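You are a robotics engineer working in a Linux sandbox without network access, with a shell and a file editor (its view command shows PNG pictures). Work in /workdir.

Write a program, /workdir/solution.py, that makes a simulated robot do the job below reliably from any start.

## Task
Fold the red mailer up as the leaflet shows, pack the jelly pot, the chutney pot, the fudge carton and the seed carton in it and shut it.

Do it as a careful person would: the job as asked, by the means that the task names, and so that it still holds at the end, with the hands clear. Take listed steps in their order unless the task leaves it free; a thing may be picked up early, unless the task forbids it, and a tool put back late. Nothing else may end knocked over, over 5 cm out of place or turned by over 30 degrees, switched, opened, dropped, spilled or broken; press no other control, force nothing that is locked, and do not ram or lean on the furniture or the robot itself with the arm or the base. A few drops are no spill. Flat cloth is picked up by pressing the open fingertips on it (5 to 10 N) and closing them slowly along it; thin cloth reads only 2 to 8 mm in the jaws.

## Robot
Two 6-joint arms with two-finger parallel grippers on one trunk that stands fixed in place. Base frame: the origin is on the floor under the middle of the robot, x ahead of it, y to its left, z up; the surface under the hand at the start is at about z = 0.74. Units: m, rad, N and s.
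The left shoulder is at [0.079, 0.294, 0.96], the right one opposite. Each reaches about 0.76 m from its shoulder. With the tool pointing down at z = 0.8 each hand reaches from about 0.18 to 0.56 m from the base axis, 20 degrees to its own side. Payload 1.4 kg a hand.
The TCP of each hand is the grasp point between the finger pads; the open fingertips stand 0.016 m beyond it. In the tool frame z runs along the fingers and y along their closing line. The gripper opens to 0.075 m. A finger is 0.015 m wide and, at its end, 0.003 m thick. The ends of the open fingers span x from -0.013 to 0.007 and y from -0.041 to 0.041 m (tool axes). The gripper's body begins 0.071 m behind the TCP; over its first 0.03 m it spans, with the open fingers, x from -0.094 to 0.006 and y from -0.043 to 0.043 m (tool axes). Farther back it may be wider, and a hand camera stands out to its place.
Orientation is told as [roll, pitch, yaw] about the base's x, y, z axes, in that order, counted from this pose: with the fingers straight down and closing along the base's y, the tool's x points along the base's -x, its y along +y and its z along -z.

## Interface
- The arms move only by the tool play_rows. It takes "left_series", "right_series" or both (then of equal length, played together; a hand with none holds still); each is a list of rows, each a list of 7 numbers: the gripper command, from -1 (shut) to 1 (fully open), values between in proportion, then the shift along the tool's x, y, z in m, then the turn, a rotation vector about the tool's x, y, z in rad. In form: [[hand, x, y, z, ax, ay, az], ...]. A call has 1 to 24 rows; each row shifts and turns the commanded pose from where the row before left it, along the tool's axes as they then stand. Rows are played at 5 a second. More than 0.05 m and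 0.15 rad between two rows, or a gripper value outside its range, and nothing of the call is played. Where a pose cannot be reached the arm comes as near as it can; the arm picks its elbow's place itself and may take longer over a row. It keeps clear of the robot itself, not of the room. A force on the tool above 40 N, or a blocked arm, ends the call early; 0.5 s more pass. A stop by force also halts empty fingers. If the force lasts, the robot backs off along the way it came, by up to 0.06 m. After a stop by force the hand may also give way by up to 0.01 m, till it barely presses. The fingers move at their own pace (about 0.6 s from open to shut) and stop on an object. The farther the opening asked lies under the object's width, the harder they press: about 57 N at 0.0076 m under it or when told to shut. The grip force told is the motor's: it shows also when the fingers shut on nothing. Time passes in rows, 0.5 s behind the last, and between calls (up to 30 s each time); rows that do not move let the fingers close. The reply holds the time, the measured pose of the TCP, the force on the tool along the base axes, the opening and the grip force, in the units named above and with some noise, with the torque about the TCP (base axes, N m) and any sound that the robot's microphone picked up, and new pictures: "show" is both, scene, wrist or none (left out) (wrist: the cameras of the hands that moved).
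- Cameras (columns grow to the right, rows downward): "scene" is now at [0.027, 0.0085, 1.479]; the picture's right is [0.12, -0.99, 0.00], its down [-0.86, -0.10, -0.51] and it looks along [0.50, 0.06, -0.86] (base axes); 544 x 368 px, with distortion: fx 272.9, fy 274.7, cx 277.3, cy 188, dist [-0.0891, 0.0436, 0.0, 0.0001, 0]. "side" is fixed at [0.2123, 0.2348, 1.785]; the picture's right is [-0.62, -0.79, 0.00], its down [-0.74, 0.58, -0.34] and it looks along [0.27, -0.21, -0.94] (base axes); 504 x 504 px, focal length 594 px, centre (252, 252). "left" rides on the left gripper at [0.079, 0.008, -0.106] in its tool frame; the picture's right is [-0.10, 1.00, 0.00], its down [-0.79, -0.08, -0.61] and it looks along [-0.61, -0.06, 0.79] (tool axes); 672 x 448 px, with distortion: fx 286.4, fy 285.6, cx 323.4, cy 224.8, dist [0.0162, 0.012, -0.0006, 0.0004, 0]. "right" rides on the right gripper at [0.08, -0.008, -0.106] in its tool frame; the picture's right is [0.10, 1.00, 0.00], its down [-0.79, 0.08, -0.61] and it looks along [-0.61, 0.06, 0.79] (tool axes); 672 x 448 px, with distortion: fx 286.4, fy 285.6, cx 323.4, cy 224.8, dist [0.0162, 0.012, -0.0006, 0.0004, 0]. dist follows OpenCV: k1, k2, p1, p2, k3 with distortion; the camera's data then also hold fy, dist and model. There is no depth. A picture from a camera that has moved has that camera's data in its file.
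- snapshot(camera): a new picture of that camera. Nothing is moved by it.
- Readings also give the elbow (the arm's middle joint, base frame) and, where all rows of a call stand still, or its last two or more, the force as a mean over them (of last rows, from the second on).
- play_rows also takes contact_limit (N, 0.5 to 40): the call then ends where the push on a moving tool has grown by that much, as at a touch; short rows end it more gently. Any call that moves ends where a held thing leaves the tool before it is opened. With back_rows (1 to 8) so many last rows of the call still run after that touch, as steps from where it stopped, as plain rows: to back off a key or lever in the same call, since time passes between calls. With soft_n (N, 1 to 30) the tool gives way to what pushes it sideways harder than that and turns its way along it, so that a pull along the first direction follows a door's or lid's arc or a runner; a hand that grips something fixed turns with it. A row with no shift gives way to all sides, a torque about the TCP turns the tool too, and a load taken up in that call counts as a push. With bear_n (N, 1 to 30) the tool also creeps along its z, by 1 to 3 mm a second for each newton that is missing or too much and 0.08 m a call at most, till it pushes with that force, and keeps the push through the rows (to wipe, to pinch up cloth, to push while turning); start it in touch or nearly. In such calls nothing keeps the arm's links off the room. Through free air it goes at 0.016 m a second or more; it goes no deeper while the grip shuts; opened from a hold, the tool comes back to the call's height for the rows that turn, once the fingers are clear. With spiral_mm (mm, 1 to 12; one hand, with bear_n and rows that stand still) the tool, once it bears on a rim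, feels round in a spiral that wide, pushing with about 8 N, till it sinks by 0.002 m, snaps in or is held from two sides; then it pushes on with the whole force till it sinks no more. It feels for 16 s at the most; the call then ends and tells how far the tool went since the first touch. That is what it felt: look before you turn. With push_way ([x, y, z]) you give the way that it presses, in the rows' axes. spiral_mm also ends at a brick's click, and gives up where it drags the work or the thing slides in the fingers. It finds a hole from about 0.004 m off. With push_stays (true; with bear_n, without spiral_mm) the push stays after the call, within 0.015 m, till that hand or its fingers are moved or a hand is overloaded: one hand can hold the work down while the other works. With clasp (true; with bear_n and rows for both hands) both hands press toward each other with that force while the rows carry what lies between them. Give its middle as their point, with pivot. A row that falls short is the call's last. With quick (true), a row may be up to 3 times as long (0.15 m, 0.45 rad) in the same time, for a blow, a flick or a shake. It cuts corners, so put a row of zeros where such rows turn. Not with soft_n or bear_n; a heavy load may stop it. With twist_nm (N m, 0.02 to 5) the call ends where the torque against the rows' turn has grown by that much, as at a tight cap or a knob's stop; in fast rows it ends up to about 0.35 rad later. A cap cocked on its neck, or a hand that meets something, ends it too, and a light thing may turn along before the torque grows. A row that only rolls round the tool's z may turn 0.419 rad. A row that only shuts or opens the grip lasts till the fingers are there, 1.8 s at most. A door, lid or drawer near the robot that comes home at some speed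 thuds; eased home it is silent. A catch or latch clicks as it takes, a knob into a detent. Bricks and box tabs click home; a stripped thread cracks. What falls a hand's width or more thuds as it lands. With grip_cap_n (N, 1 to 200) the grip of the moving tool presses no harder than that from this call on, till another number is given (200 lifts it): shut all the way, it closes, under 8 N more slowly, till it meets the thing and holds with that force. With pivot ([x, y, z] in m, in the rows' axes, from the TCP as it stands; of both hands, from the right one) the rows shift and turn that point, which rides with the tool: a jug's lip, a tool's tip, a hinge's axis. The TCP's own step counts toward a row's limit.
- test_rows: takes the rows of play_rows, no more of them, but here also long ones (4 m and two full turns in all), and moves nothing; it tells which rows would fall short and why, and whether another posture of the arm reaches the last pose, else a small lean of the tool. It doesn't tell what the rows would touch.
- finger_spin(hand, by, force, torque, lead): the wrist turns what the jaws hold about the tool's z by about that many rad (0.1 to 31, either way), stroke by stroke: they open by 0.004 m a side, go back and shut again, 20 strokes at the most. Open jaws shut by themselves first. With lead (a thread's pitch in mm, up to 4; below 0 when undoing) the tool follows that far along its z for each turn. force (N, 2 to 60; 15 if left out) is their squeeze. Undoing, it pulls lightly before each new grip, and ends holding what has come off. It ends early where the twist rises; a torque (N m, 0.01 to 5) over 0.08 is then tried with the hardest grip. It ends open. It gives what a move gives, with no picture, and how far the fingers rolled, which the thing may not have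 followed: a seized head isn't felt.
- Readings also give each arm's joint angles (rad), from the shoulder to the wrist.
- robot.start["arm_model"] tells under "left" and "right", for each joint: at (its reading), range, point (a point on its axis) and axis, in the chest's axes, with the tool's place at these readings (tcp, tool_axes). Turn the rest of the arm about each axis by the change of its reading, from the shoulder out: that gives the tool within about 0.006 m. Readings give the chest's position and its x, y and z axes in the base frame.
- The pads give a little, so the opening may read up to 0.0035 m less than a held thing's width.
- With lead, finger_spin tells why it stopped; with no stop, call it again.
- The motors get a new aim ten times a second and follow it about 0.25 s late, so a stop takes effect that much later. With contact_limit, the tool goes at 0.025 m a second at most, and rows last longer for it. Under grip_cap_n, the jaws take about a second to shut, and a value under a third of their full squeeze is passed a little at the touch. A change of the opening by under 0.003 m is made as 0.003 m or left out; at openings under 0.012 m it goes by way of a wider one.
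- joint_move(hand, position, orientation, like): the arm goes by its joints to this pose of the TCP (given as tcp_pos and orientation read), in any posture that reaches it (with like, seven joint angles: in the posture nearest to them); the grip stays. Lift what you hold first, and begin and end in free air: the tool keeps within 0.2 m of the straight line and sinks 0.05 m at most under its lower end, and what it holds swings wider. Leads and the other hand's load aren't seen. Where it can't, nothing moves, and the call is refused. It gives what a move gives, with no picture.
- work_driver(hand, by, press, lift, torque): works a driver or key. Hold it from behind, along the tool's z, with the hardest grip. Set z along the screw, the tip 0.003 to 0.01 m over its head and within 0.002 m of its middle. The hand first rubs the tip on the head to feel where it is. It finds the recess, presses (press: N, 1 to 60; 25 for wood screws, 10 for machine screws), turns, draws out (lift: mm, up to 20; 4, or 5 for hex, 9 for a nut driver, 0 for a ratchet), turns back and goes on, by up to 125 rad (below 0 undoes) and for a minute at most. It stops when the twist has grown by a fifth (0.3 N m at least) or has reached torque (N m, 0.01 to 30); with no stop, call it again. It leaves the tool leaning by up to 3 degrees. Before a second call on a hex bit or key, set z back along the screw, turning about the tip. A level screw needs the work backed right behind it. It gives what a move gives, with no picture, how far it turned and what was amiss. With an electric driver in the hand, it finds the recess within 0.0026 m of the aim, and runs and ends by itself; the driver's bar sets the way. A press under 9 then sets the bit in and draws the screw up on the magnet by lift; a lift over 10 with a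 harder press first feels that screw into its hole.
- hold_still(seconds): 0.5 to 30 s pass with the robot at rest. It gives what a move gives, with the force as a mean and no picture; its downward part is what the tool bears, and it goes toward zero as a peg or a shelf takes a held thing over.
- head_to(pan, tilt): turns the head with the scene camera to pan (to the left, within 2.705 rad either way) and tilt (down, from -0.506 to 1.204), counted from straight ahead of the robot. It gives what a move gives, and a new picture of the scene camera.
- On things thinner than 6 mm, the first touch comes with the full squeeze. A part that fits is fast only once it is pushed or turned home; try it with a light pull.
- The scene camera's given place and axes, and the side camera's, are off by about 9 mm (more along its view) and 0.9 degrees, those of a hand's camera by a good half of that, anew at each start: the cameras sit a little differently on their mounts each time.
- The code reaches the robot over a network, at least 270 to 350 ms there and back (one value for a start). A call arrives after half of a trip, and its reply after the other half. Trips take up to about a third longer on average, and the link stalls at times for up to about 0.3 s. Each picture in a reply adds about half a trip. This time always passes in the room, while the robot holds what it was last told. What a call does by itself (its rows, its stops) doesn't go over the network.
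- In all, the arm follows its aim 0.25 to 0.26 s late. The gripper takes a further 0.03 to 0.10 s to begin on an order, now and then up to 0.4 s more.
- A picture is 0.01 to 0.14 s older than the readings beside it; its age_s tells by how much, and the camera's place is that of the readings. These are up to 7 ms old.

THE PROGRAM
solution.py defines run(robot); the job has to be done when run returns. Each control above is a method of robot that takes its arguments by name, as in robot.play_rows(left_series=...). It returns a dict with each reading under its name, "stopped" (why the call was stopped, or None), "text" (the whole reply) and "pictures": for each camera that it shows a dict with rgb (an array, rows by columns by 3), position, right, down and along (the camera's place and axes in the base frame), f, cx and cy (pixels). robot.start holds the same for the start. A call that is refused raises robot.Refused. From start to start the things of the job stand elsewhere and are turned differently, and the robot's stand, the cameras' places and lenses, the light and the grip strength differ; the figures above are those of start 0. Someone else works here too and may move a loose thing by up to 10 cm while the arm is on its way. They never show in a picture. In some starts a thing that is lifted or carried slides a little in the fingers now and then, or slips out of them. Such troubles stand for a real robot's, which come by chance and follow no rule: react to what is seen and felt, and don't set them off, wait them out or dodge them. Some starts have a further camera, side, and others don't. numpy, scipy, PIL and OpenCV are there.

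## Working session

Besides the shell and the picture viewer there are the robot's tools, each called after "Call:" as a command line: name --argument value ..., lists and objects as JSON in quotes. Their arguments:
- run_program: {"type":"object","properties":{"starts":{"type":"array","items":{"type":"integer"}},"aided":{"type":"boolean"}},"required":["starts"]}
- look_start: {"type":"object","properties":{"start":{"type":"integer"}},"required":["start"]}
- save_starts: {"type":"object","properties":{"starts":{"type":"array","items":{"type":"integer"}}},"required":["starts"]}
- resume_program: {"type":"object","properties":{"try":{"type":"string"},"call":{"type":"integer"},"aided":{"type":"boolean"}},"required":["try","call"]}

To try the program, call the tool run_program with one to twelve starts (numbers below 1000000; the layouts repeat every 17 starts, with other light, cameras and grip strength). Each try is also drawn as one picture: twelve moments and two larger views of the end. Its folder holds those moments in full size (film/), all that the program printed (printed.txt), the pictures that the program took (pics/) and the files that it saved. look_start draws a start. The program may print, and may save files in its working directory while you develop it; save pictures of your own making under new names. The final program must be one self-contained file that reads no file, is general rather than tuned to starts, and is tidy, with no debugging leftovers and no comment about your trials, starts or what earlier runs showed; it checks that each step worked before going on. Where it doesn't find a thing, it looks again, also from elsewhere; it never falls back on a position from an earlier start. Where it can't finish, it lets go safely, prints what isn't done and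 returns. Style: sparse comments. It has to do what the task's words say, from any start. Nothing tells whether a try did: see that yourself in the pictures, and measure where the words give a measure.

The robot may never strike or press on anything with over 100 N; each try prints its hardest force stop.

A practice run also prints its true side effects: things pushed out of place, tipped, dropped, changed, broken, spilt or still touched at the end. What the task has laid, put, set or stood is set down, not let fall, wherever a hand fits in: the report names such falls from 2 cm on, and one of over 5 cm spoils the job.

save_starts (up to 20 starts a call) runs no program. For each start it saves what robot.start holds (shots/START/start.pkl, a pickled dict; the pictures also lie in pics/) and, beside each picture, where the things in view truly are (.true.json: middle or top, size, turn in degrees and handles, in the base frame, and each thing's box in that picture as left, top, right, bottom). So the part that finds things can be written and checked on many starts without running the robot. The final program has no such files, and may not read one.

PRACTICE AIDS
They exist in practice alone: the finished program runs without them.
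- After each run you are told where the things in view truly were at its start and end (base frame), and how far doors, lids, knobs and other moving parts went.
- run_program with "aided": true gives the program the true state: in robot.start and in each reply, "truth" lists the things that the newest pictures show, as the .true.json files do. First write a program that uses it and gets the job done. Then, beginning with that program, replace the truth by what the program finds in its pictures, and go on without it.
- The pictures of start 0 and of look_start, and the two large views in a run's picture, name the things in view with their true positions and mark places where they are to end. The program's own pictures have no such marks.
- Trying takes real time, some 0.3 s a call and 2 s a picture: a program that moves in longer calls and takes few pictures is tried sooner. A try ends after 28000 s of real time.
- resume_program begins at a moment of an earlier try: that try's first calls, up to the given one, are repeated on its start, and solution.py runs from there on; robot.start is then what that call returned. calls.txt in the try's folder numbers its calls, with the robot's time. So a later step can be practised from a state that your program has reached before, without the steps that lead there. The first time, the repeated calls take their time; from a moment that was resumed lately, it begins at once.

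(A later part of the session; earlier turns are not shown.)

```bash
cd /workdir && cat src/fold.py src/pack.py src/lid.py src/main.py
```

```text
def behind(out, hinge, r, angle, off=0.):
    """A point at r from a hinge of the base, off behind a wall that stands at this angle."""
    return out * (hinge + r * cd(angle) + off * sd(angle)) + UP * (CARD / 2 + r * sd(angle) - off * cd(angle))


class Folding(Dragging):
    """Raises the front and back walls while the blank lies crosswise."""

    def crosswise(self):
        """The hand at the front wall, the hand at the lid, and the way to the robot in the mailer's frame."""
        return ('right', 'left', -U) if cd(self.box.yaw) > 0 else ('left', 'right', U)

    def pad(self, out, side, tip, tilt, gap=.07, forward=0, finger=1):
        """The open hand with its outer (1) or inner (-1) fingertip at tip."""
        along = leaning(out, tilt) * cd(forward) - side * sd(forward)
        return (*self.pose(tip + finger * (UP * sd(tilt) - out * cd(tilt)) * gap / 2, along, side), gap)

    def pushing(self, hand, pose, tip, force):
        """The command for a pose in which the hand pushes at tip with that force, both in the mailer's frame."""
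        return (*loaded(hand, *pose[:2], self.box.world(tip), self.box.R @ force), *pose[2:])

    def finger(self, hand, tip, along, camera, force=0 * U):
        return self.pushing(hand, (*self.pose(tip, along, camera), 0), tip, force)

    def press(self, hand, tip, along, camera, force=17, high=.04):
        """Holds the mailer down with a shut hand."""
        a = self.arms
        self.approach(hand, lambda: self.finger(hand, tip + UP * high, along, camera))
        a.move(hand, self.pose(tip + UP * (high - .025), along, camera))
        a.settle(hand)
        self.holds[hand] = 'base'
        a.move(hand, self.pose(tip, along, camera), self.finger(hand, tip, along, camera, -UP * force), step=.01)
        say(self, 'press', [hand])  #D

    def on_panel(self, name, point, **angles):
        """Where a point of the flat blank is with hinges at these angles, and its panel's turn."""
        R, shift = frames({**self.box.ang, **self.known, **angles})[name]
        return R @ np.asarray(point, float) + shift, R

    def at_flap(self, hand, name, at, angle, along, camera):
        """The shut hand behind the point `at` of a flap that stands at this angle."""
        return self.finger(hand, self.on_panel(name, (*at, -.0035), **{name: angle})[0], along, camera)

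    def push_flap(self, hand, name, at, force, stages, harder=0.):
        """Folds a flap through stages (angle, fingers, camera) with about that force, and that much harder at the end.
        It pushes more where the hand falls behind."""
        a, m, extra = self.arms, self.box, np.zeros(3)
        for k, (angle, *turn) in enumerate(stages + stages[-1:] * (2 if harder else 1)):
            tip, R = self.on_panel(name, (*at, -.0035), **{name: angle})
            bent = np.clip((angle - m.ang[name]) / (12 + max(0, m.ang[name]) / 2), 0, 1)
            a.move(hand, self.finger(hand, tip, *turn, R[:, 2] * (force * bent + harder * (k >= len(stages))) + extra), step=.012)
            say(self, f'{name} {angle:.0f} {np.round(tip * 1e3)}', [hand])  #D
            extra += .8 * a.lacking(hand, m.world(tip)) @ m.R * (bent > 0)
            extra *= min(1, (force + 1.5) / (np.linalg.norm(extra) + 1e-9))

    def bend(self, hand, name, at, force, stages, seconds, harder=0.):
        """Overfolds a flap, lets the crease take a set, and backs off as the flap springs back."""
        self.push_flap(hand, name, at, force, stages, harder)
        self.wait(seconds)
        say(self, 'held', [hand])  #D
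        self.arms.move(hand, *[self.at_flap(hand, name, at, *stage) for stage in stages[::-1] if stage[0] > stages[-1][0] / 2 - 22], step=.02)

    def fold(self, name, least, act, expected):
        self.until(lambda: self.box.ang[name] > least, act, f'the fold "{name}" does not stay', expected)

    def prise(self):
        """Lifts the lid by friction on its far edge till its creases keep it off the table. True if it held."""
        a, (_, hand, near) = self.arms, self.crosswise()

        def at(beyond, angle, up, along=0., down=0.):
            tip = behind(V, .059, .2255 + beyond, angle, CARD / 2) + UP * up
            return self.pushing(hand, self.pad(V, near, tip, 11 - 1.2 * angle), tip, -along * (V * cd(angle) + UP * sd(angle)) - down * UP)

        self.travel(hand, at(.012, 0, .04))
        a.move(hand, at(.012, 0, .012))
        a.settle(hand)
        a.move(hand, *[at(.012, 0, 0, down=3)] * 2, step=.006)
        floor = self.box.local(a.point(hand))[2] - .035 * sd(11)
        a.move(hand, at(-.012, 0, floor, down=3.2), at(-.005, 0, floor, along=6, down=3.2), step=.006)
        say(self, 'push', [hand])  #D
        a.move(hand, *[at(-.005, x, 0, along=6) for x in np.linspace(0, 32, 9)], step=.012)
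        say(self, 'up', [hand])  #D
        self.wait(3)
        held = a.push(hand) @ self.box.R @ V < -2.5
        a.move(hand, at(.025, 32, 0), step=.02)
        self.look(dict(lid=6 if held else 1))
        say(self, 'prised', [hand])  #D
        return held

    def raise_lid(self):
        a, (f, b, near) = self.arms, self.crosswise()
        self.press(f, vec(0, -.025, CARD), leaning(-V, 47), near)
        self.look()
        if not any(self.prise() for _ in range(4)):
            raise Mishap('the lid does not come off the table')
        self.travel(b, self.pad(V, near, V * .31 + UP * .04, 48))
        a.move(b, self.pad(V, near, V * .303 + UP * .012, 48))
        a.settle(b)
        a.move(b, *[self.pad(V, near, vec(0, v, .004), 48) for v in (.303, .25)], step=.008)
        say(self, 'under', [b])  #D
        arc = [self.pad(V, near, behind(V, .059, .19, x, .003), min(48, 98 - .8 * x)) for x in range(10, 91, 10)]
        a.move(b, *arc, step=.025)
        self.wait(4)
        say(self, 'raised', [b])  #D
        a.move(b, *arc[:3:-1], self.pad(V, near, behind(V, .059, .26, 45), 45), step=.025)
        self.let_go(f, .03)

    def see_saw(self):
        """Tips the blank by its lid to get a finger under the front wall."""
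        a, (f, b, near) = self.arms, self.crosswise()

        def on_lid(angle):
            return self.finger(b, behind(V, .059, .15, angle, -.005), leaning(V, 25) - .2 * near, near)

        def low(v, z):
            return self.finger(f, near * .022 + vec(0, v, z), leaning(-V, 55), near)

        self.travel(f, low(-.15, .03))
        a.move(f, low(-.15, .012))
        self.travel(b, on_lid(self.box.ang['back'] + 40))
        a.move(b, *[on_lid(x) for x in (60, 45, 30, 15)], step=.015)
        say(self, 'tipped')  #D
        a.move(f, low(-.085, .008), step=.015)
        a.move(b, *[on_lid(x) for x in (30, 50, 75)], step=.015)
        self.look(dict(front=28))

    def front_wall(self):
        a, (f, b, near) = self.arms, self.crosswise()
        turn, u = (leaning(-V, 55), near), .022 * near[0]
        if self.box.ang['front'] < 30:
            self.see_saw()
        else:
            self.travel(f, self.at_flap(f, 'front', (u, -.14), 20, *turn))
        self.press(b, vec(u, .005, CARD), leaning(V, 25) - .15 * near, near, high=.06)
        self.look(dict(front=max(30, self.box.ang['front'])))
        if self.box.ang['front'] < 12:
            raise Mishap('the finger is not under the front wall')
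        a.move(f, self.at_flap(f, 'front', (u, -.104), 18, *turn), step=.012)
        self.bend(f, 'front', (u, -.104), 5.3, [(x, *turn) for x in (35, 52, 69, 86, 103, 121, 138, 152)], 15, harder=4)
        a.move(f, self.at_flap(f, 'front', (u, -.15), 40, *turn))
        self.let_go(b, .09)

    def behind_lid(self, *angles):
        return [(x, leaning(V, np.clip(125 - .8 * x, 15, 55)), self.crosswise()[2]) for x in angles]

    def under_lid(self, r, angle):
        return self.at_flap(self.crosswise()[1], 'back', (0, .059 + r), *self.behind_lid(angle)[0])

    def raise_back_wall(self):
        a, (f, b, near) = self.arms, self.crosswise()
        self.travel(b, self.under_lid(.265, 9))
        a.move(b, self.under_lid(.26, 5.5), step=.01)
        a.settle(b)
        a.move(b, *[self.under_lid(*x) for x in ((.255, 4), (.245, 3.7), (.23, 4), (.2, 5), (.2, 20), (.2, 38))], step=.02)
        self.look()
        self.press(f, vec(0, .01, CARD), leaning(-V, 25) - .15 * near, near, 14, .06)
        self.look()
        a.move(b, *[self.under_lid(*x) for x in ((.2, 43), (.2, 58), (.195, 72), (.14, 72), (.1, 70))], step=.02)
        say(self, 'under', [b])  #D
        self.bend(b, 'back', (0, .149), 2.4, self.behind_lid(78, 92, 104), 3)
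        a.move(b, self.under_lid(.1, 55), self.under_lid(.11, 35), step=.02)
        self.let_go(f, .08)

    def back_wall(self):
        """Overfolds the back wall, with the other hand as a stop at the front."""
        a, (f, b, near) = self.arms, self.crosswise()

        def block(v, z, force=0):
            return self.finger(f, near * .022 + vec(0, v, z), leaning(-V, 55), near, -UP * force)

        self.travel(b, self.under_lid(.11, 35))
        self.approach(f, lambda: block(-.095, .02))
        a.move(f, block(-.066, .01))
        a.settle(f)
        a.move(f, block(-.066, .002), block(-.066, .002, 6), step=.008)
        say(self, 'block')  #D
        self.bend(b, 'back', (0, .117), 3.8, self.behind_lid(55, 72, 89, 106, 126, 148), 15)
        a.play({b: [self.under_lid(.11, 50)], f: [block(-.07, .012), block(-.12, .04)]})

    def end_walls(self):
        self.fold('back', 26, self.raise_lid, dict(back=33, lid=10))
        self.fold('front', 80, self.front_wall, dict(front=87, fearL=-14, fearR=-14))
        self.fold('back', 43, self.raise_back_wall, dict(back=50))
        self.fold('back', 77, self.back_wall, dict(back=83, lid=8))


class Packing(Walls):
    def check_tray(self, hand, name):
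        """Counts a good as packed if the hand's camera shows one more label in the tray."""
        (slot, _), view, cell = SLOTS_IN_TRAY[name], self.view(hand), .002
        grid = np.stack(np.broadcast_arrays(np.arange(-.09, .09, cell)[:, None], np.arange(-.056, .056, cell), CARD + GOODS[name][0][2]), -1)
        px = view.project(self.box.world(grid))
        pale = (redness(view.sample(px)) < RED) & view.sees(px)
        spots = grid[cv2.erode(pale.astype(np.uint8), np.ones((8, 8)), borderValue=0) > 0][:, :2]
        for other in self.packed.values():
            spots = spots[np.linalg.norm(spots - other, axis=1) > .036]
        if len(spots) > 8:
            nearest = spots[np.linalg.norm(spots - slot, axis=1).argmin()]
            self.packed[name] = spots[np.linalg.norm(spots - nearest, axis=1) < .025].mean(0)
        print(name, 'packed', len(spots), self.packed.get(name), self.box.local(self.robot.true(self.robot.T[name]['centre'])) if name in self.robot.T else '')  #D

    def pack(self, name):
        slot, tilts = SLOTS_IN_TRAY[name]
        hand = 'left' if slot[0] < 0 else 'right'

        def place():
            self.look()
            return self.box.world((*slot, CARD)), self.box.yaw + 90

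        if not self.find_goods(name) or (np.abs(self.box.local(self.goods[name][0])[:2]) < (.1, .056)).all():
            self.travel(hand, (*gripping(name, self.box.world((slot[0], -.01, CARD)), self.box.yaw + 90, 28, .11), .05))
        elif ways := self.grips(name, tilts):
            hand = ways[0][0]
            self.carry(name, ways[0], place, .085)
        else:
            return self.park(name)
        self.check_tray(hand, name)
        self.aside(hand)

    def pack_all(self):
        self.face_robot(.011)
        self.aside()
        for name in SLOTS_IN_TRAY:
            self.until(lambda: name in self.packed, lambda: self.pack(name), f'the {name} is not packed', tries=6)


def coming(s, azimuth, tilt):
    """Fingers and camera of a hand that comes from the mailer's side s (azimuth 0) or from its front (90)."""
    out = s * U * cd(azimuth) - V * sd(azimuth)
    return leaning(out, tilt), out


# A stroke at a wing: its angle, and the azimuth that the fingers come from.
WING = ((-24, -12), (0, -14), (25, -9), (50, 4), (75, 20), (100, 37), (125, 52), (152, 66))


class Closing(Packing):
    def tuck_grip(self, hand, lid=0, tuck=0, out=0., down=0):
        s, _ = side_of(hand)
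        along = vec(-s * sd(38), -cd(38), 0)
        tip, _ = self.on_panel('tuck', (s * .028, .256, CARD / 2), lid=lid, tuck=tuck)
        along = rx(90 + max(lid + tuck, 4 * (lid < 0))) @ along
        return self.pushing(hand, self.pose(tip - along * out, along, s * U), tip, vec(0, sd(lid) * .8, -1) * down)

    def hold_tuck(self, hand):
        """Takes the lid by its tuck flap and holds it upright."""
        a = self.arms

        def grip(out=0.):
            return self.tuck_grip(hand, self.box.ang['lid'], self.box.ang['tuck'], out)

        if self.holds.get(hand) == 'tuck':
            return
        if self.holds.get(OTHER[hand]) == 'tuck':
            self.aside(OTHER[hand])
            self.look(dict(lid=-10))
        self.approach(hand, lambda: (*grip(.05), .05))
        a.move(hand, grip(.047))
        a.settle(hand)
        a.move(hand, grip(), step=.02)
        self.holds[hand] = 'tuck'
        a.move(hand, *[(*grip(), gap) for gap in (.012, .012, 0, 0, 0)], self.tuck_grip(hand, down=5), step=.02)
        self.look(dict(lid=0, tuck=0))
        say(self, 'tuck held', [hand])  #D
        self.check_hold(hand)

    def wing(self, hand):
        a, (s, letter) = self.arms, side_of(hand)
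        name = 'wing' + letter
        self.hold_tuck(OTHER[hand])
        stages = [(angle, *coming(s, azimuth, 50)) for angle, azimuth in from_behind(WING, self.box.ang[name])]

        def beside(stage, r):
            return self.at_flap(hand, name, (s * (.092 + r), .183), *stage)

        self.travel(hand, beside(stages[0], .066))
        a.move(hand, beside(stages[0], .037))
        a.settle(hand)
        self.bend(hand, name, (s * .129, .183), 3.2, stages[1:], 5)
        a.move(hand, beside((55, *coming(s, 8, 50)), .05), beside((50, *coming(s, 5, 50)), .1), step=.02)

    def turn_tuck(self, hand='right'):
        """Turns the held tuck flap over; the lid leans back to add to what the wrist can turn."""
        a = self.arms
        self.hold_tuck(hand)
        self.hold_front(OTHER[hand])
        for lid, tuck in ((0, 30), (-8, 65), (-22, 97), (-35, 112), (-45, 124)):
            a.move(hand, self.tuck_grip(hand, lid, tuck, down=2))
            say(self, f'turn {lid} {tuck}', [hand])  #D
        self.wait(6)
        a.move(hand, *[self.tuck_grip(hand, lid, tuck, down=1) for lid, tuck in ((-30, 105), (-10, 84), (3, 74))])
        say(self, 'back', [hand])  #D
        self.let_go(hand, .05)

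    def fork(self, hand, lid, tuck, inward=0., closing=0., wider=0., up=0., r=.035):
        """The open hand with its front fingertip on the tuck flap and its rear one on the lid."""
        s, pitch = side_of(hand)[0], .55 * max(lid, 0)
        tip = self.on_panel('tuck', (s * .02, .232 + r, -.001), tuck=tuck, lid=lid)[0] + UP * up
        gap = (r * sd(tuck) + .003) / cd(lid - pitch) + wider
        pose = self.pose(tip + rx(pitch) @ V * gap / 2, rx(pitch) @ slant(s, 35, 0), s * U)
        return self.pushing(hand, (*pose, gap), tip, rx(lid) @ (-inward * UP - closing * V))

    def on_lid(self, hand, z, force=0., u=.05):
        s, _ = side_of(hand)
        return self.finger(hand, vec(s * u, -.02, z), *coming(s, 15, 45), -UP * force)

    def shut(self, hand='right'):
        a, other = self.arms, OTHER[hand]

        def over(up):
            return self.fork(hand, self.box.ang['lid'], self.box.ang['tuck'], up=up, r=.04, wider=.016)

        self.travel(other, self.on_lid(other, .13, u=.17))
        self.approach(hand, lambda: over(.04))
        a.move(hand, over(.012))
        a.settle(hand)
        a.move(hand, over(0), step=.01)
        for x in ((0, 85, 2.5, 0, .016), (0, 100, 4.5, 0, .016), (0, 112, 6.5, 0, .016), (0, 112, 6.5), (15, 112, 5, 1), (32, 112, 4, 1.5),
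                  (48, 112, 3, 2), (60, 112, 2.5, 2), (70, 110, 2, 2.2), (78, 103, 2, 2.5)):
            a.move(hand, *[self.fork(hand, *x)] * 2, step=.01)
            say(self, f'fork {x}', [hand])  #D
        a.move(other, self.on_lid(other, .115), self.on_lid(other, .08, 3), step=.015)
        say(self, 'over')  #D
        p, R = a.pose(hand)
        a.move(hand, (p - R[:, 2] * .01, R), (p - R[:, 2] * .08, R), step=.012)
        say(self, 'out')  #D
        for z, f in ((.07, 4), (.061, 5), (.061, 10)):
            a.move(other, *[self.on_lid(other, z, f)] * 2, step=.01)
            say(self, f'press {f}', [other])  #D
        self.wait(4)
        a.move(other, self.on_lid(other, .065), self.on_lid(other, .13), step=.015)
        self.aside()

    def fold_lid_flaps(self):
        for hand in ('right', 'left'):
            name = 'wing' + side_of(hand)[1]
            self.fold(name, 84, lambda: self.wing(hand), {name: 92})
        self.fold('tuck', 60, self.turn_tuck, dict(lid=0, tuck=68))

    def shut_lid(self):
        self.until(lambda: self.box.ang['lid'] > 84, self.shut, 'the lid does not stay shut', dict(lid=90, tuck=90), dict(lid=53, tuck=60), tries=1)


def run(robot):
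    job = Closing(robot)
    steps = [('find the mailer', job.calibrate), ('move the goods out of the way', job.make_room),
             ('bring the blank into place', job.drag), ('raise the front and back walls', job.end_walls),
             ('turn the ears in', job.ears), ('fold the side walls', job.side_walls), ('pack the goods', job.pack_all),
             ('fold the wings and the tuck flap', job.fold_lid_flaps), ('shut the lid', job.shut_lid)]
    for k, (_, step) in enumerate(steps):
        try:
            step()
        except Exception as trouble:
            with suppress(Exception):
                job.withdraw()
            print(f'Stopped: {trouble}. Not done: ' + '; '.join(what for what, _ in steps[k:]) + '.')
            return
    print('The mailer is folded, packed and shut.')
```

```bash
cd /workdir && cat src/walls.py src/debug.py
```

```text
def side_of(hand):
    """With the lid away from the robot: the sign of u on this hand's side, and that side's letter."""
    return (-1, 'L') if hand == 'left' else (1, 'R')


def slant(s, lean, forward):
    """Fingers that come from the mailer's side s and from its front, by these angles."""
    return -s * U * np.tan(np.radians(lean)) + V * np.tan(np.radians(forward)) - UP


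def from_behind(stroke, angle):
    """A stroke from the last of its stages on that is well short of a flap at this angle."""
    return stroke[max(0, sum(stage[0] < angle - 32 for stage in stroke) - 1):]


# A stroke at an ear: its angle, and the slant of the fingers there.
BACK_EAR_OUT = ((-25, 48, 0), (5, 48, 0), (30, 48, 10), (60, 48, 25), (80, 48, 40), (95, 48, 45))
BACK_EAR_IN = ((20, 45, 35), (45, 40, 32), (70, 35, 28), (90, 30, 28), (112, 25, 28), (133, 20, 28), (152, 20, 28))
FRONT_EAR = ((-45, 30, 15), (-20, 30, 15), (0, 30, 15), (22, 30, 12), (45, 30, 8), (68, 28, 5), (90, 25, 3), (112, 22, 0), (133, 20, 0), (152, 20, 0))


HOME = vec(.405, 0, TABLE)


class Walls(Folding):
    """Turns the ears in and rolls the side walls over them, with the lid away from the robot."""

    def pinch(self, hand, part, tip, along, camera, force=6, gap=.045):
        """Takes hold of an upright part from above and presses the mailer down by it."""
        if self.holds.get(OTHER[hand]) in ('front', 'ear'):
            self.aside(OTHER[hand])
        self.approach(hand, lambda: (*self.pose(tip + UP * .05, along, camera), gap))
        a, at = self.arms, self.pose(tip, along, camera)
        a.move(hand, self.pose(tip + UP * .045, along, camera))
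        a.settle(hand)
        a.move(hand, at, step=.02)
        self.holds[hand] = part
        a.move(hand, *[(*at, g) for g in (.012, .012, 0, 0, 0)], self.finger(hand, tip, along, camera, -UP * force))
        say(self, 'pinch', [hand])  #D
        self.check_hold(hand)

    def check_hold(self, hand):
        if not .0008 < self.arms.opening(hand) < .013:
            raise Mishap(f'the {hand} hand has no hold')

    def hold_front(self, hand):
        s, _ = side_of(hand)
        if self.holds.get(hand) != 'front':
            u, z, lean, gap = (.048, .04, 45, .03) if self.packed else (.055, .027, 33, .045)
            self.pinch(hand, 'front', vec(s * u, -.0605, z), slant(s, lean, 0), s * U, 6.5, gap)
            self.look(dict(front=89))

    def hold_ear(self, hand):
        """Takes a back ear and stands the back wall upright by it; a leaning wall's ear would block the side wall."""
        s, letter = side_of(hand)

        def grip(back):
            tip, _ = self.on_panel('bear' + letter, (s * .136, .087, CARD / 2), back=back, **{'bear' + letter: 90})
            return tip, rx(back - 90) @ slant(s, 0, 49), -V

        if self.holds.get(hand) != 'ear':
            self.aside(OTHER[hand])
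            self.pinch(hand, 'ear', *grip(min(self.box.ang['back'], 82)), force=0)
            self.arms.move(hand, self.finger(hand, *grip(91.5), -UP * 10), step=.01, turn=.06)
            say(self, 'ear held', [hand])  #D
            self.look(dict(back=90))
        if self.box.ang['back'] + self.box.ang['lid'] > 87:
            self.lean_lid(OTHER[hand])

    def hold_side(self, hand):
        if self.holds.get(hand) != 'side':
            self.pinch(hand, 'side', vec(side_of(hand)[0] * .0995, -.01, .032), slant(0, 0, 28), -V, force=8)
            self.look()

    def turn(self):
        """Takes the mailer by its front wall and turns its lid away from the robot."""
        a, hand = self.arms, 'left' if cd(self.box.yaw) > 0 else 'right'
        s, _ = side_of(hand)
        tip, turn, way = vec(0, -.061, .027), (slant(s, 18, 0), s * U), []
        self.aside()
        self.pinch(hand, 'front', tip, *turn, force=0)
        m = self.box
        for f in np.linspace(0, 1, 9):
            self.box = m.moved(*(HOME - m.o)[:2] * f ** 3, f * wrap(-90 - m.yaw, 180))
            way.append(self.pose(tip + UP * .002, *turn))
        try:
            a.move(hand, *way, self.pose(tip, *turn), turn=.08)
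        finally:
            closing = a.pose(hand)[1] @ way[0][1].T
            yaw = m.yaw + np.degrees(np.arctan2(closing[1, 0], closing[0, 0]))
            self.box = Mailer((*(a.point(hand) - rz(yaw) @ tip)[:2], TABLE), yaw, m.ang)
        say(self, 'turned', [hand])  #D
        self.aside()

    def face_robot(self, within=.02, **angles):
        self.until(lambda: np.linalg.norm((self.box.o - HOME)[:2] * (1, .6)) < within and abs(wrap(self.box.yaw + 90, 180)) < 400 * within,
                   self.turn, 'the mailer does not come into place', angles)

    def ear(self, hand, name, camera, stroke, seconds):
        a, (s, _), t = self.arms, side_of(hand), 1 if name[0] == 'b' else -1
        self.hold_front(OTHER[hand])
        stages = [(angle, slant(s, lean, forward), camera) for angle, lean, forward in from_behind(stroke, self.box.ang[name])]

        def beside(stage, r, z):
            return self.at_flap(hand, name, (s * (.1 + r), t * (.059 + z)), *stage)

        self.travel(hand, beside(stages[0], .08, .05))
        a.move(hand, beside(stages[0], .075, .025), beside(stages[0], .035, .025))
        a.settle(hand)
        self.bend(hand, name, (s * .135, t * .084), 1.7, stages[1:], seconds)
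        last = next(stage for stage in stages if stage[0] > stages[-1][0] / 2 - 22)
        p, R, _ = beside(last, .075, .06)
        a.move(hand, beside(last, .06, .035), (p, R), (p + self.box.R @ vec(s * .035, 0, .01), R), step=.02)

    def ears(self):
        self.face_robot(front=86, back=77)
        for hand in ('right', 'left'):
            s, letter = side_of(hand)
            for name, least, camera, stroke, seconds in (('bear' + letter, 36, -V, BACK_EAR_OUT, 2), ('bear' + letter, 76, s * U, BACK_EAR_IN, 5),
                                                         ('fear' + letter, 76, s * U, FRONT_EAR, 5)):
                self.fold(name, least, lambda: self.ear(hand, name, camera, stroke, seconds), {name: .57 * stroke[-1][0]})

    def lean_lid(self, hand):
        """Leans the lid back, out of the way of the side flaps and the hands."""
        a, (s, _) = self.arms, side_of(hand)

        def at(angle, r=.14):
            return self.finger(hand, vec(s * .002, .0575 + r * sd(angle), .06 + r * cd(angle)), slant(s, 17, 47), -V)

        self.travel(hand, at(-32, .16))
        a.move(hand, *[at(x) for x in (-16, 0, 19, 38)], step=.02)
        self.wait(3)
        say(self, 'leant')  #D
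        a.move(hand, at(20), at(0), at(-25, .16), step=.025)
        self.look(dict(lid=-14))
        if self.box.ang['back'] + self.box.ang['lid'] > 87:
            raise Mishap('the lid does not lean back')

    def tipped(self, pose, out, angle):
        """A holding hand's pose with the mailer's side `out` raised by that angle."""
        m = self.box
        turn, pivot = rotv(m.R @ np.cross(out, UP) * np.radians(angle)), m.world(-out * .16)
        return pivot + turn @ (pose[0] - pivot) + UP * .004, turn @ pose[1]

    def bent(self, letter):
        return max(0, self.box.ang['top' + letter] + self.box.ang['inner' + letter])

    def inner_finger(self, hand, tip, tilt, gap, force=0 * U, forward=28):
        return self.pushing(hand, self.pad(side_of(hand)[0] * U, -V, tip, tilt, gap, forward, -1), tip, force)

    def raise_side(self, hand):
        """Stands a side flap up. The holding hand tips the mailer a little, so that a finger gets under the flap."""
        a, holder, (s, letter) = self.arms, OTHER[hand], side_of(hand)
        out, bent = s * U, self.bent(letter)

        def low(u, z=.011):
            return self.inner_finger(hand, out * u + UP * z, 48, 0, forward=10)

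        self.travel(hand, low(.25, .04))
        a.move(hand, low(.245))
        a.settle(hand)
        if self.box.ang['outer' + letter] < 18:
            down, level = a.aim[holder], a.pose(holder)
            a.move(holder, level, *[self.tipped(level, out, 5.5)] * 2, step=.01)
            say(self, 'tipped')  #D
            try:
                a.move(hand, low(.205), step=.012)
            finally:
                a.move(holder, level, down, step=.01)
            say(self, 'down')  #D
            self.look({'outer' + letter: 7})
        a.move(hand, *[self.inner_finger(hand, behind(out, .103, .1 - bent / 4000, x * (1 + bent / 270), .005), 48 - x / 20, x / 90 * .04,
                                         1.3 * (UP * cd(x) - out * sd(x)), 10 + x / 5) for x in range(15, 91, 15)], step=.012)
        self.look({'outer' + letter: 85, **({} if bent > 15 else {'top' + letter: 8, 'inner' + letter: 7})})
        say(self, 'upright', [hand])  #D

    def raise_side_again(self, hand):
        """Stands up a side wall that has sprung open."""
        s, letter = side_of(hand)

        def at(angle, r=.05, force=0.):
            tip = behind(s * U, .103, r, angle, .003)
            return self.pushing(hand, self.pad(s * U, -V, tip, min(55, 69 - .45 * angle), OPEN, 10 + angle / 5), tip, force * (UP * cd(angle) - s * U * sd(angle)))

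        start = min(self.box.ang['outer' + letter], 50) - 10
        p, R, gap = at(start)
        self.travel(hand, (p - R[:, 2] * .07, R, gap))
        self.arms.move(hand, *[at(start + f * (90 - start), force=3.5 * f) for f in np.linspace(0, 1, 5)], step=.012)
        self.look({'outer' + letter: 90})
        say(self, 'upright', [hand])  #D

    def roll_side(self, hand):
        """Rolls the inner wall over with one finger and squeezes it against the outer wall. True if the two met."""
        a, (s, letter) = self.arms, side_of(hand)
        out, bent = s * U, self.bent(letter)

        def rolled(bend, tilt, gap, push):
            tip = (out * (.103 - .0068 * sd(bend / 2) - .038 * sd(bend) + .003 * cd(bend))
                   + UP * (.0597 + .0068 * cd(bend / 2) + .038 * cd(bend) + .003 * sd(bend)))
            return self.inner_finger(hand, tip, tilt, gap, -push * UP * sd(bend) - out * max(push * cd(bend), 3.5 * (bent > 50)))

        def astride(z, tilt, gap, force=0 * U):
            tip = out * .1045 + UP * z
            return self.pushing(hand, self.pad(out, -V, tip, tilt, gap, 28), tip, force)

        a.move(hand, *[rolled(*x) for x in ((22, 42, .055, 3), (45, 40, .06, 3), (68, 35, .06, 3), (90, 30, .058, 3),
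                                            (112, 18, .049, 4), (135, 6, .04, 6)) if x[0] > min(bent - 25, 80)], step=.008)
        say(self, 'rolled', [hand])  #D
        for down in (3, 6, 9):
            a.move(hand, astride(.024, 0, .032, -UP * down), *[astride(.016, 0, .028, -UP * down)] * 2, step=.006)
            say(self, 'deep', [hand])  #D
            u, _, z = self.box.local(a.point(hand))
            if z < .018 and s * u < .11:
                break
        else:
            raise Mishap('the inner wall does not go down')
        self.holds[hand] = 'side'
        for tilt, gap in ((0, .028), (4, .022), (9, .016), (9, .011), (4, 0), (0, 0)):
            a.move(hand, *[astride(.013, tilt, gap)] * 2)
            say(self, f'{tilt} {gap}', [hand])  #D
        p, R = a.pose(hand)
        with suppress(Mishap):
            a.move(hand, *[(*loaded(hand, p, R, p, self.box.R @ unit(slant(0, 0, 18)) * 22), 0)] * 3, step=.008, grip_cap_n=10)
        self.wait(2)
        say(self, 'dragged', [hand])  #D
        squeezed = .005 < a.opening(hand) < .012
        self.let_go(hand, .075)
        return squeezed

    def seat(self, hand):
        """Presses the tabs home. True if the wall's top bore the push."""
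        s, _ = side_of(hand)
        self.press(hand, vec(s * .0955, -.008, .0625), slant(0, 0, 8), s * U, force=21)
        self.wait(1)
        say(self, 'seated', [hand])  #D
        height = self.box.local(self.arms.point(hand))[2]
        self.let_go(hand, .1 - height)
        return height > .05

    def side_wall(self, hand, hold):
        a, (_, letter) = self.arms, side_of(hand)
        clicks, presses, names = a.clicks, [], [panel + letter for panel in ('outer', 'top', 'inner')]
        shut, sprung = dict(zip(names, (90, 82, 98))), dict(zip(names, (58, 38, 66)))

        def stands():
            return a.clicks > clicks or (names[1] in self.known and self.box.ang[names[0]] > 74)

        def roll():
            hold(OTHER[hand])
            if not stands():
                if names[1] in self.known:
                    del self.known[names[1]], self.known[names[2]]
                    self.look(sprung)
                (self.raise_side if self.bent(letter) < 60 else self.raise_side_again)(hand)
                if self.box.ang[names[0]] < 72 or abs(self.box.local(a.point(hand))[0]) > .143:
                    raise Mishap('the side flap has not come up')
                squeezed = self.roll_side(hand)
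                self.look(shut, sprung)
                if squeezed and self.box.ang[names[0]] > 74:
                    self.known.update(zip(names[1:], (86, 94)))
                say(self, 'let go', [hand])  #D
            if stands():
                presses.append(self.seat(hand))

        self.until(lambda: stands() and (a.clicks > clicks or sum(presses) > 1), roll, 'a side wall does not lock', shut, sprung, tries=5)
        self.known.update(zip(names, (89.6, 86, 94)), **dict.fromkeys(('front', 'back', 'fear' + letter, 'bear' + letter), 89.4))

    def side_walls(self):
        self.side_wall('left', self.hold_ear)
        self.side_wall('right', self.hold_side)


import time, pickle, os, traceback, glob
np.set_printoptions(precision=3, suppress=True, linewidth=200)
STD = ('t:', 'left_', 'right_', 'chest', 'head', 'left joints', 'right joints', 'stops so far')
TRUE_NAME = {'front': 'front wall', 'back': 'back wall', 'lid': 'lid', 'tuck': 'tuck flap'}
for _n, _s in (('R', 'right'), ('L', 'left')):
    for _a, _b in (('fear', 'front ear'), ('bear', 'back ear'), ('outer', 'outer wall'), ('top', 'wall top'), ('inner', 'inner wall'), ('wing', 'lid wing')):
        TRUE_NAME[_a + _n] = _s + ' ' + _b
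_print, AGAIN, SPY = print, [], []


def print(*a, show=False):
    """Details go to log.txt; only headlines to the reply."""
    with open('log.txt', 'a') as f: _print(*a, file=f)
    if show: _print(*a)
    if str(a[0]).startswith('Trying'): AGAIN.append(SPY[0].n)


def _plain(v):
    if isinstance(v, (Mailer, Table)): return (type(v).__name__, v.__dict__)
    return v


class Spy:
    """Wraps the robot: logs replies and keeps the truth."""
    def __init__(s, robot):
        s._r = robot; s.start = robot.start; s.Refused = robot.Refused; s.T = {}; s.n = 0; s.t = 0; s.job = None; s.told = {}; s.gauge = (np.eye(3), np.zeros(3), 0); s.fresh = set(); s.wrong = []
        s.note(robot.start, 'start'); SPY.append(s)
    def note(s, r, name):
        for t in r.get('truth') or []: s.T[t['name']] = t; s.fresh.add(t['name'])
        s.t = r.get('t', s.t)
        r = dict(r); r['text'] = r.get('text', '')[:400] if r.get('stopped') else ''; r.pop('arm_model', None)
        with open('log.pkl', 'ab') as f: pickle.dump(dict(n=s.n, call=name, r=r), f)
        if s.job: s.keep()
    def keep(s, **more):
        a = s.job.arms; keep = {k: _plain(v) for k, v in s.job.__dict__.items() if k not in ('robot', 'arms')}
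        d = dict(t=s.t, n=s.n, arms=(a.aim, a.sent, a.lead, a.gap), trail=a.trail, clicks=a.clicks, T=s.T, job=keep, off=OFF, gauge=s.gauge, **more)
        with open('state.pkl', 'ab') as f: pickle.dump(d, f)
        if 'mark' in more:
            with open(f"mark_{s.t:.1f}.pkl", 'wb') as f: pickle.dump({**d, 'tcp': [a.now[h + '_tcp_pos'] for h in SIDE]}, f)
    def __getattr__(s, name):
        f = getattr(s._r, name)
        def g(**kw):
            r = f(**kw); s.n += 1; s.note(r, name)
            if name in ('play_rows', 'hold_still'):
                extra = [l[:150] for l in r['text'].split('\n') if l and not l.startswith(STD)]
                if extra: print(f'  >>#{s.n}', extra)
            return r
        return g
    def ang(s):
        return {k: s.T['red mailer ' + v]['now'] for k, v in TRUE_NAME.items() if 'red mailer ' + v in s.T}
    def true(s, p): return s.gauge[0] @ np.asarray(p, float) + s.gauge[1]
    def mailer(s):
        t = s.T['red mailer']; yaw = t['yaw'] + s.gauge[2]; tilt = t['tilt'] if t['tilt'] > 6 else 0
        o = s.true(vec(*t['centre'][:2], TABLE)) - rz(yaw) @ V * .059 * (1 - cd(tilt))
        return Mailer(o, yaw, {**s.ang(), 'base': tilt})
    def set_gauge(s, m):
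        if 'red mailer' in s.T:
            t = s.T['red mailer']; d = wrap(m.yaw - t['yaw'], 180); s.gauge = (rz(d), m.o - rz(d) @ vec(*t['centre'][:2], TABLE), d)
    def angles(s):
        new = {k: a for k, a in s.ang().items() if abs(a - s.told.get(k, 0)) > 1.4}; s.told.update(new)
        return ' '.join(f"{k}={a:.0f}" for k, a in new.items())


def say(job, tag='', hands=SIDE, at=TIP, show=False):
    s, a, m = job.robot, job.arms, job.box
    o = f'#{s.n} {tag} '
    for h in hands:
        o += f"{h[0]}{np.round(m.local(a.point(h, at)) * 1e3).astype(int)} F{np.round(m.R.T @ a.push(h), 1)} g{a.opening(h) * 1e3:.0f} "
    if 'red mailer' in s.T:
        t = s.T['red mailer']
        o += f"| M{np.round(m.local(s.true(t['centre'])) * 1e3).astype(int)} y{wrap(t['yaw'] + s.gauge[2] - m.yaw, 180):.0f} t{t['tilt']} | {s.angles()}"
    print(o, show=show)


def begin(cls, robot):
    """When resumed: takes up the state that the earlier try had at that moment."""
    j = cls(Spy(robot)); j.robot.job = j; t = robot.start['t']
    if t > .3:
        names = [f for dt in (0, .1, -.1) for pat in ('marks/*', 'runs/*/mark') for f in sorted(glob.glob(f'/workdir/{pat}_{t + dt:.1f}.pkl'))[::-1]]
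        ds = [pickle.load(open(f, 'rb')) for f in names]
        d = next(d for d in ds if np.abs(np.array(d['tcp']) - [robot.start[h + '_tcp_pos'] for h in SIDE]).max() < .002)
        j.arms.trail, j.arms.clicks = d['trail'], d['clicks']
        j.arms.aim, j.arms.sent, j.arms.lead, j.arms.gap = d['arms']; j.robot.T = {**d['T'], **j.robot.T}; j.robot.gauge = d['gauge']; j.robot.n = d['n']; j.resumed = d['mark']
        for c in OFF: OFF[c][:] = d['off'][c]
        for k, v in d['job'].items():
            if isinstance(v, tuple) and v and isinstance(v[0], str) and v[0] in ('Mailer', 'Table'):
                o = object.__new__(globals()[v[0]]); o.__dict__.update(v[1]); v = o
            if k != 'resumed': setattr(j, k, v)
        if d.get('synthetic'):
            j.arms = Arms(j.robot); j.box = j.robot.mailer()
        j.robot.angles()
    return j


def stages(j, steps, upto=None):
    """Runs (name, function) steps, from the resumed one on; marks a moment to resume at before each."""
    names = [n for n, _ in steps]; t0 = time.time(); heads = []
    try:
        for name, f in steps[names.index(j.resumed) if getattr(j, 'resumed', None) else 0:]:
            j.wait(.5); j.robot.keep(mark=name); heads.append(f'{name}@{j.robot.n}'); print('==', heads[-1])
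            f()
            if name == upto: break
    except Exception as e:
        print(traceback.format_exc()); heads.append(f'FAILED #{j.robot.n} {e!r}')
    print(' '.join(heads), f'| again {AGAIN} wrong {j.robot.wrong} t {j.robot.t:.0f} real {time.time() - t0:.0f}', ' '.join(f'{k}={a:.0f}' for k, a in j.robot.ang().items() if abs(a) > 2), show=True)


class Truthful:
    """Runs the tracker, logs its errors and, with FALLBACK, replaces what is badly wrong by the truth."""
    def look(s, *guesses):
        prior = s.box; r = s.robot; r.fresh = set(); t0 = time.process_time()
        super().look(*guesses)
        free, *others = guesses or [{}]
        if 'red mailer' not in r.T:
            r.keep(look=free, others=others, truth=_plain(s.box), prior=_plain(prior), fresh=set())
            print(f"  look#{r.n} share {s.box.share:.2f}", s.box.o[:2], f'{s.box.yaw:.1f}', ' '.join(f'{k}={a:.0f}' for k, a in s.box.ang.items() if abs(a - prior.ang[k]) > 3)); return
        T, m = r.mailer(), s.box
        fresh = {k for k, v in TRUE_NAME.items() if 'red mailer ' + v in r.fresh} | {'base'}
        r.keep(look=free, others=others, truth=_plain(T), prior=_plain(prior), fresh=fresh)
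        d, y = T.local(m.o) * 1e3, wrap(m.yaw - T.yaw, 180)
        bad = {k: m.ang[k] - T.ang[k] for k in fresh if abs(m.ang[k] - T.ang[k]) > 6}
        wrong = [k for k, e in bad.items() if abs(e) > 16 and k[:3] not in ('top', 'inn')]; lost = np.abs(d).max() > 7 or abs(y) > 4
        print(f"  look#{r.n} d[{d[0]:.0f} {d[1]:.0f}] y{y:.1f} sh{m.share:.2f} {time.process_time() - t0:.0f}s", ' '.join(f'{k}={T.ang[k]:.0f}{e:+.0f}' for k, e in bad.items()), 'WRONG' * bool(wrong or lost))
        if wrong or lost:
            r.wrong.append(r.n)
            if FALLBACK: s.box = Mailer(*((T.o, T.yaw) if lost else (m.o, m.yaw)), {**m.ang, **{k: T.ang[k] for k in (fresh if lost else bad)}})
FALLBACK = True
```

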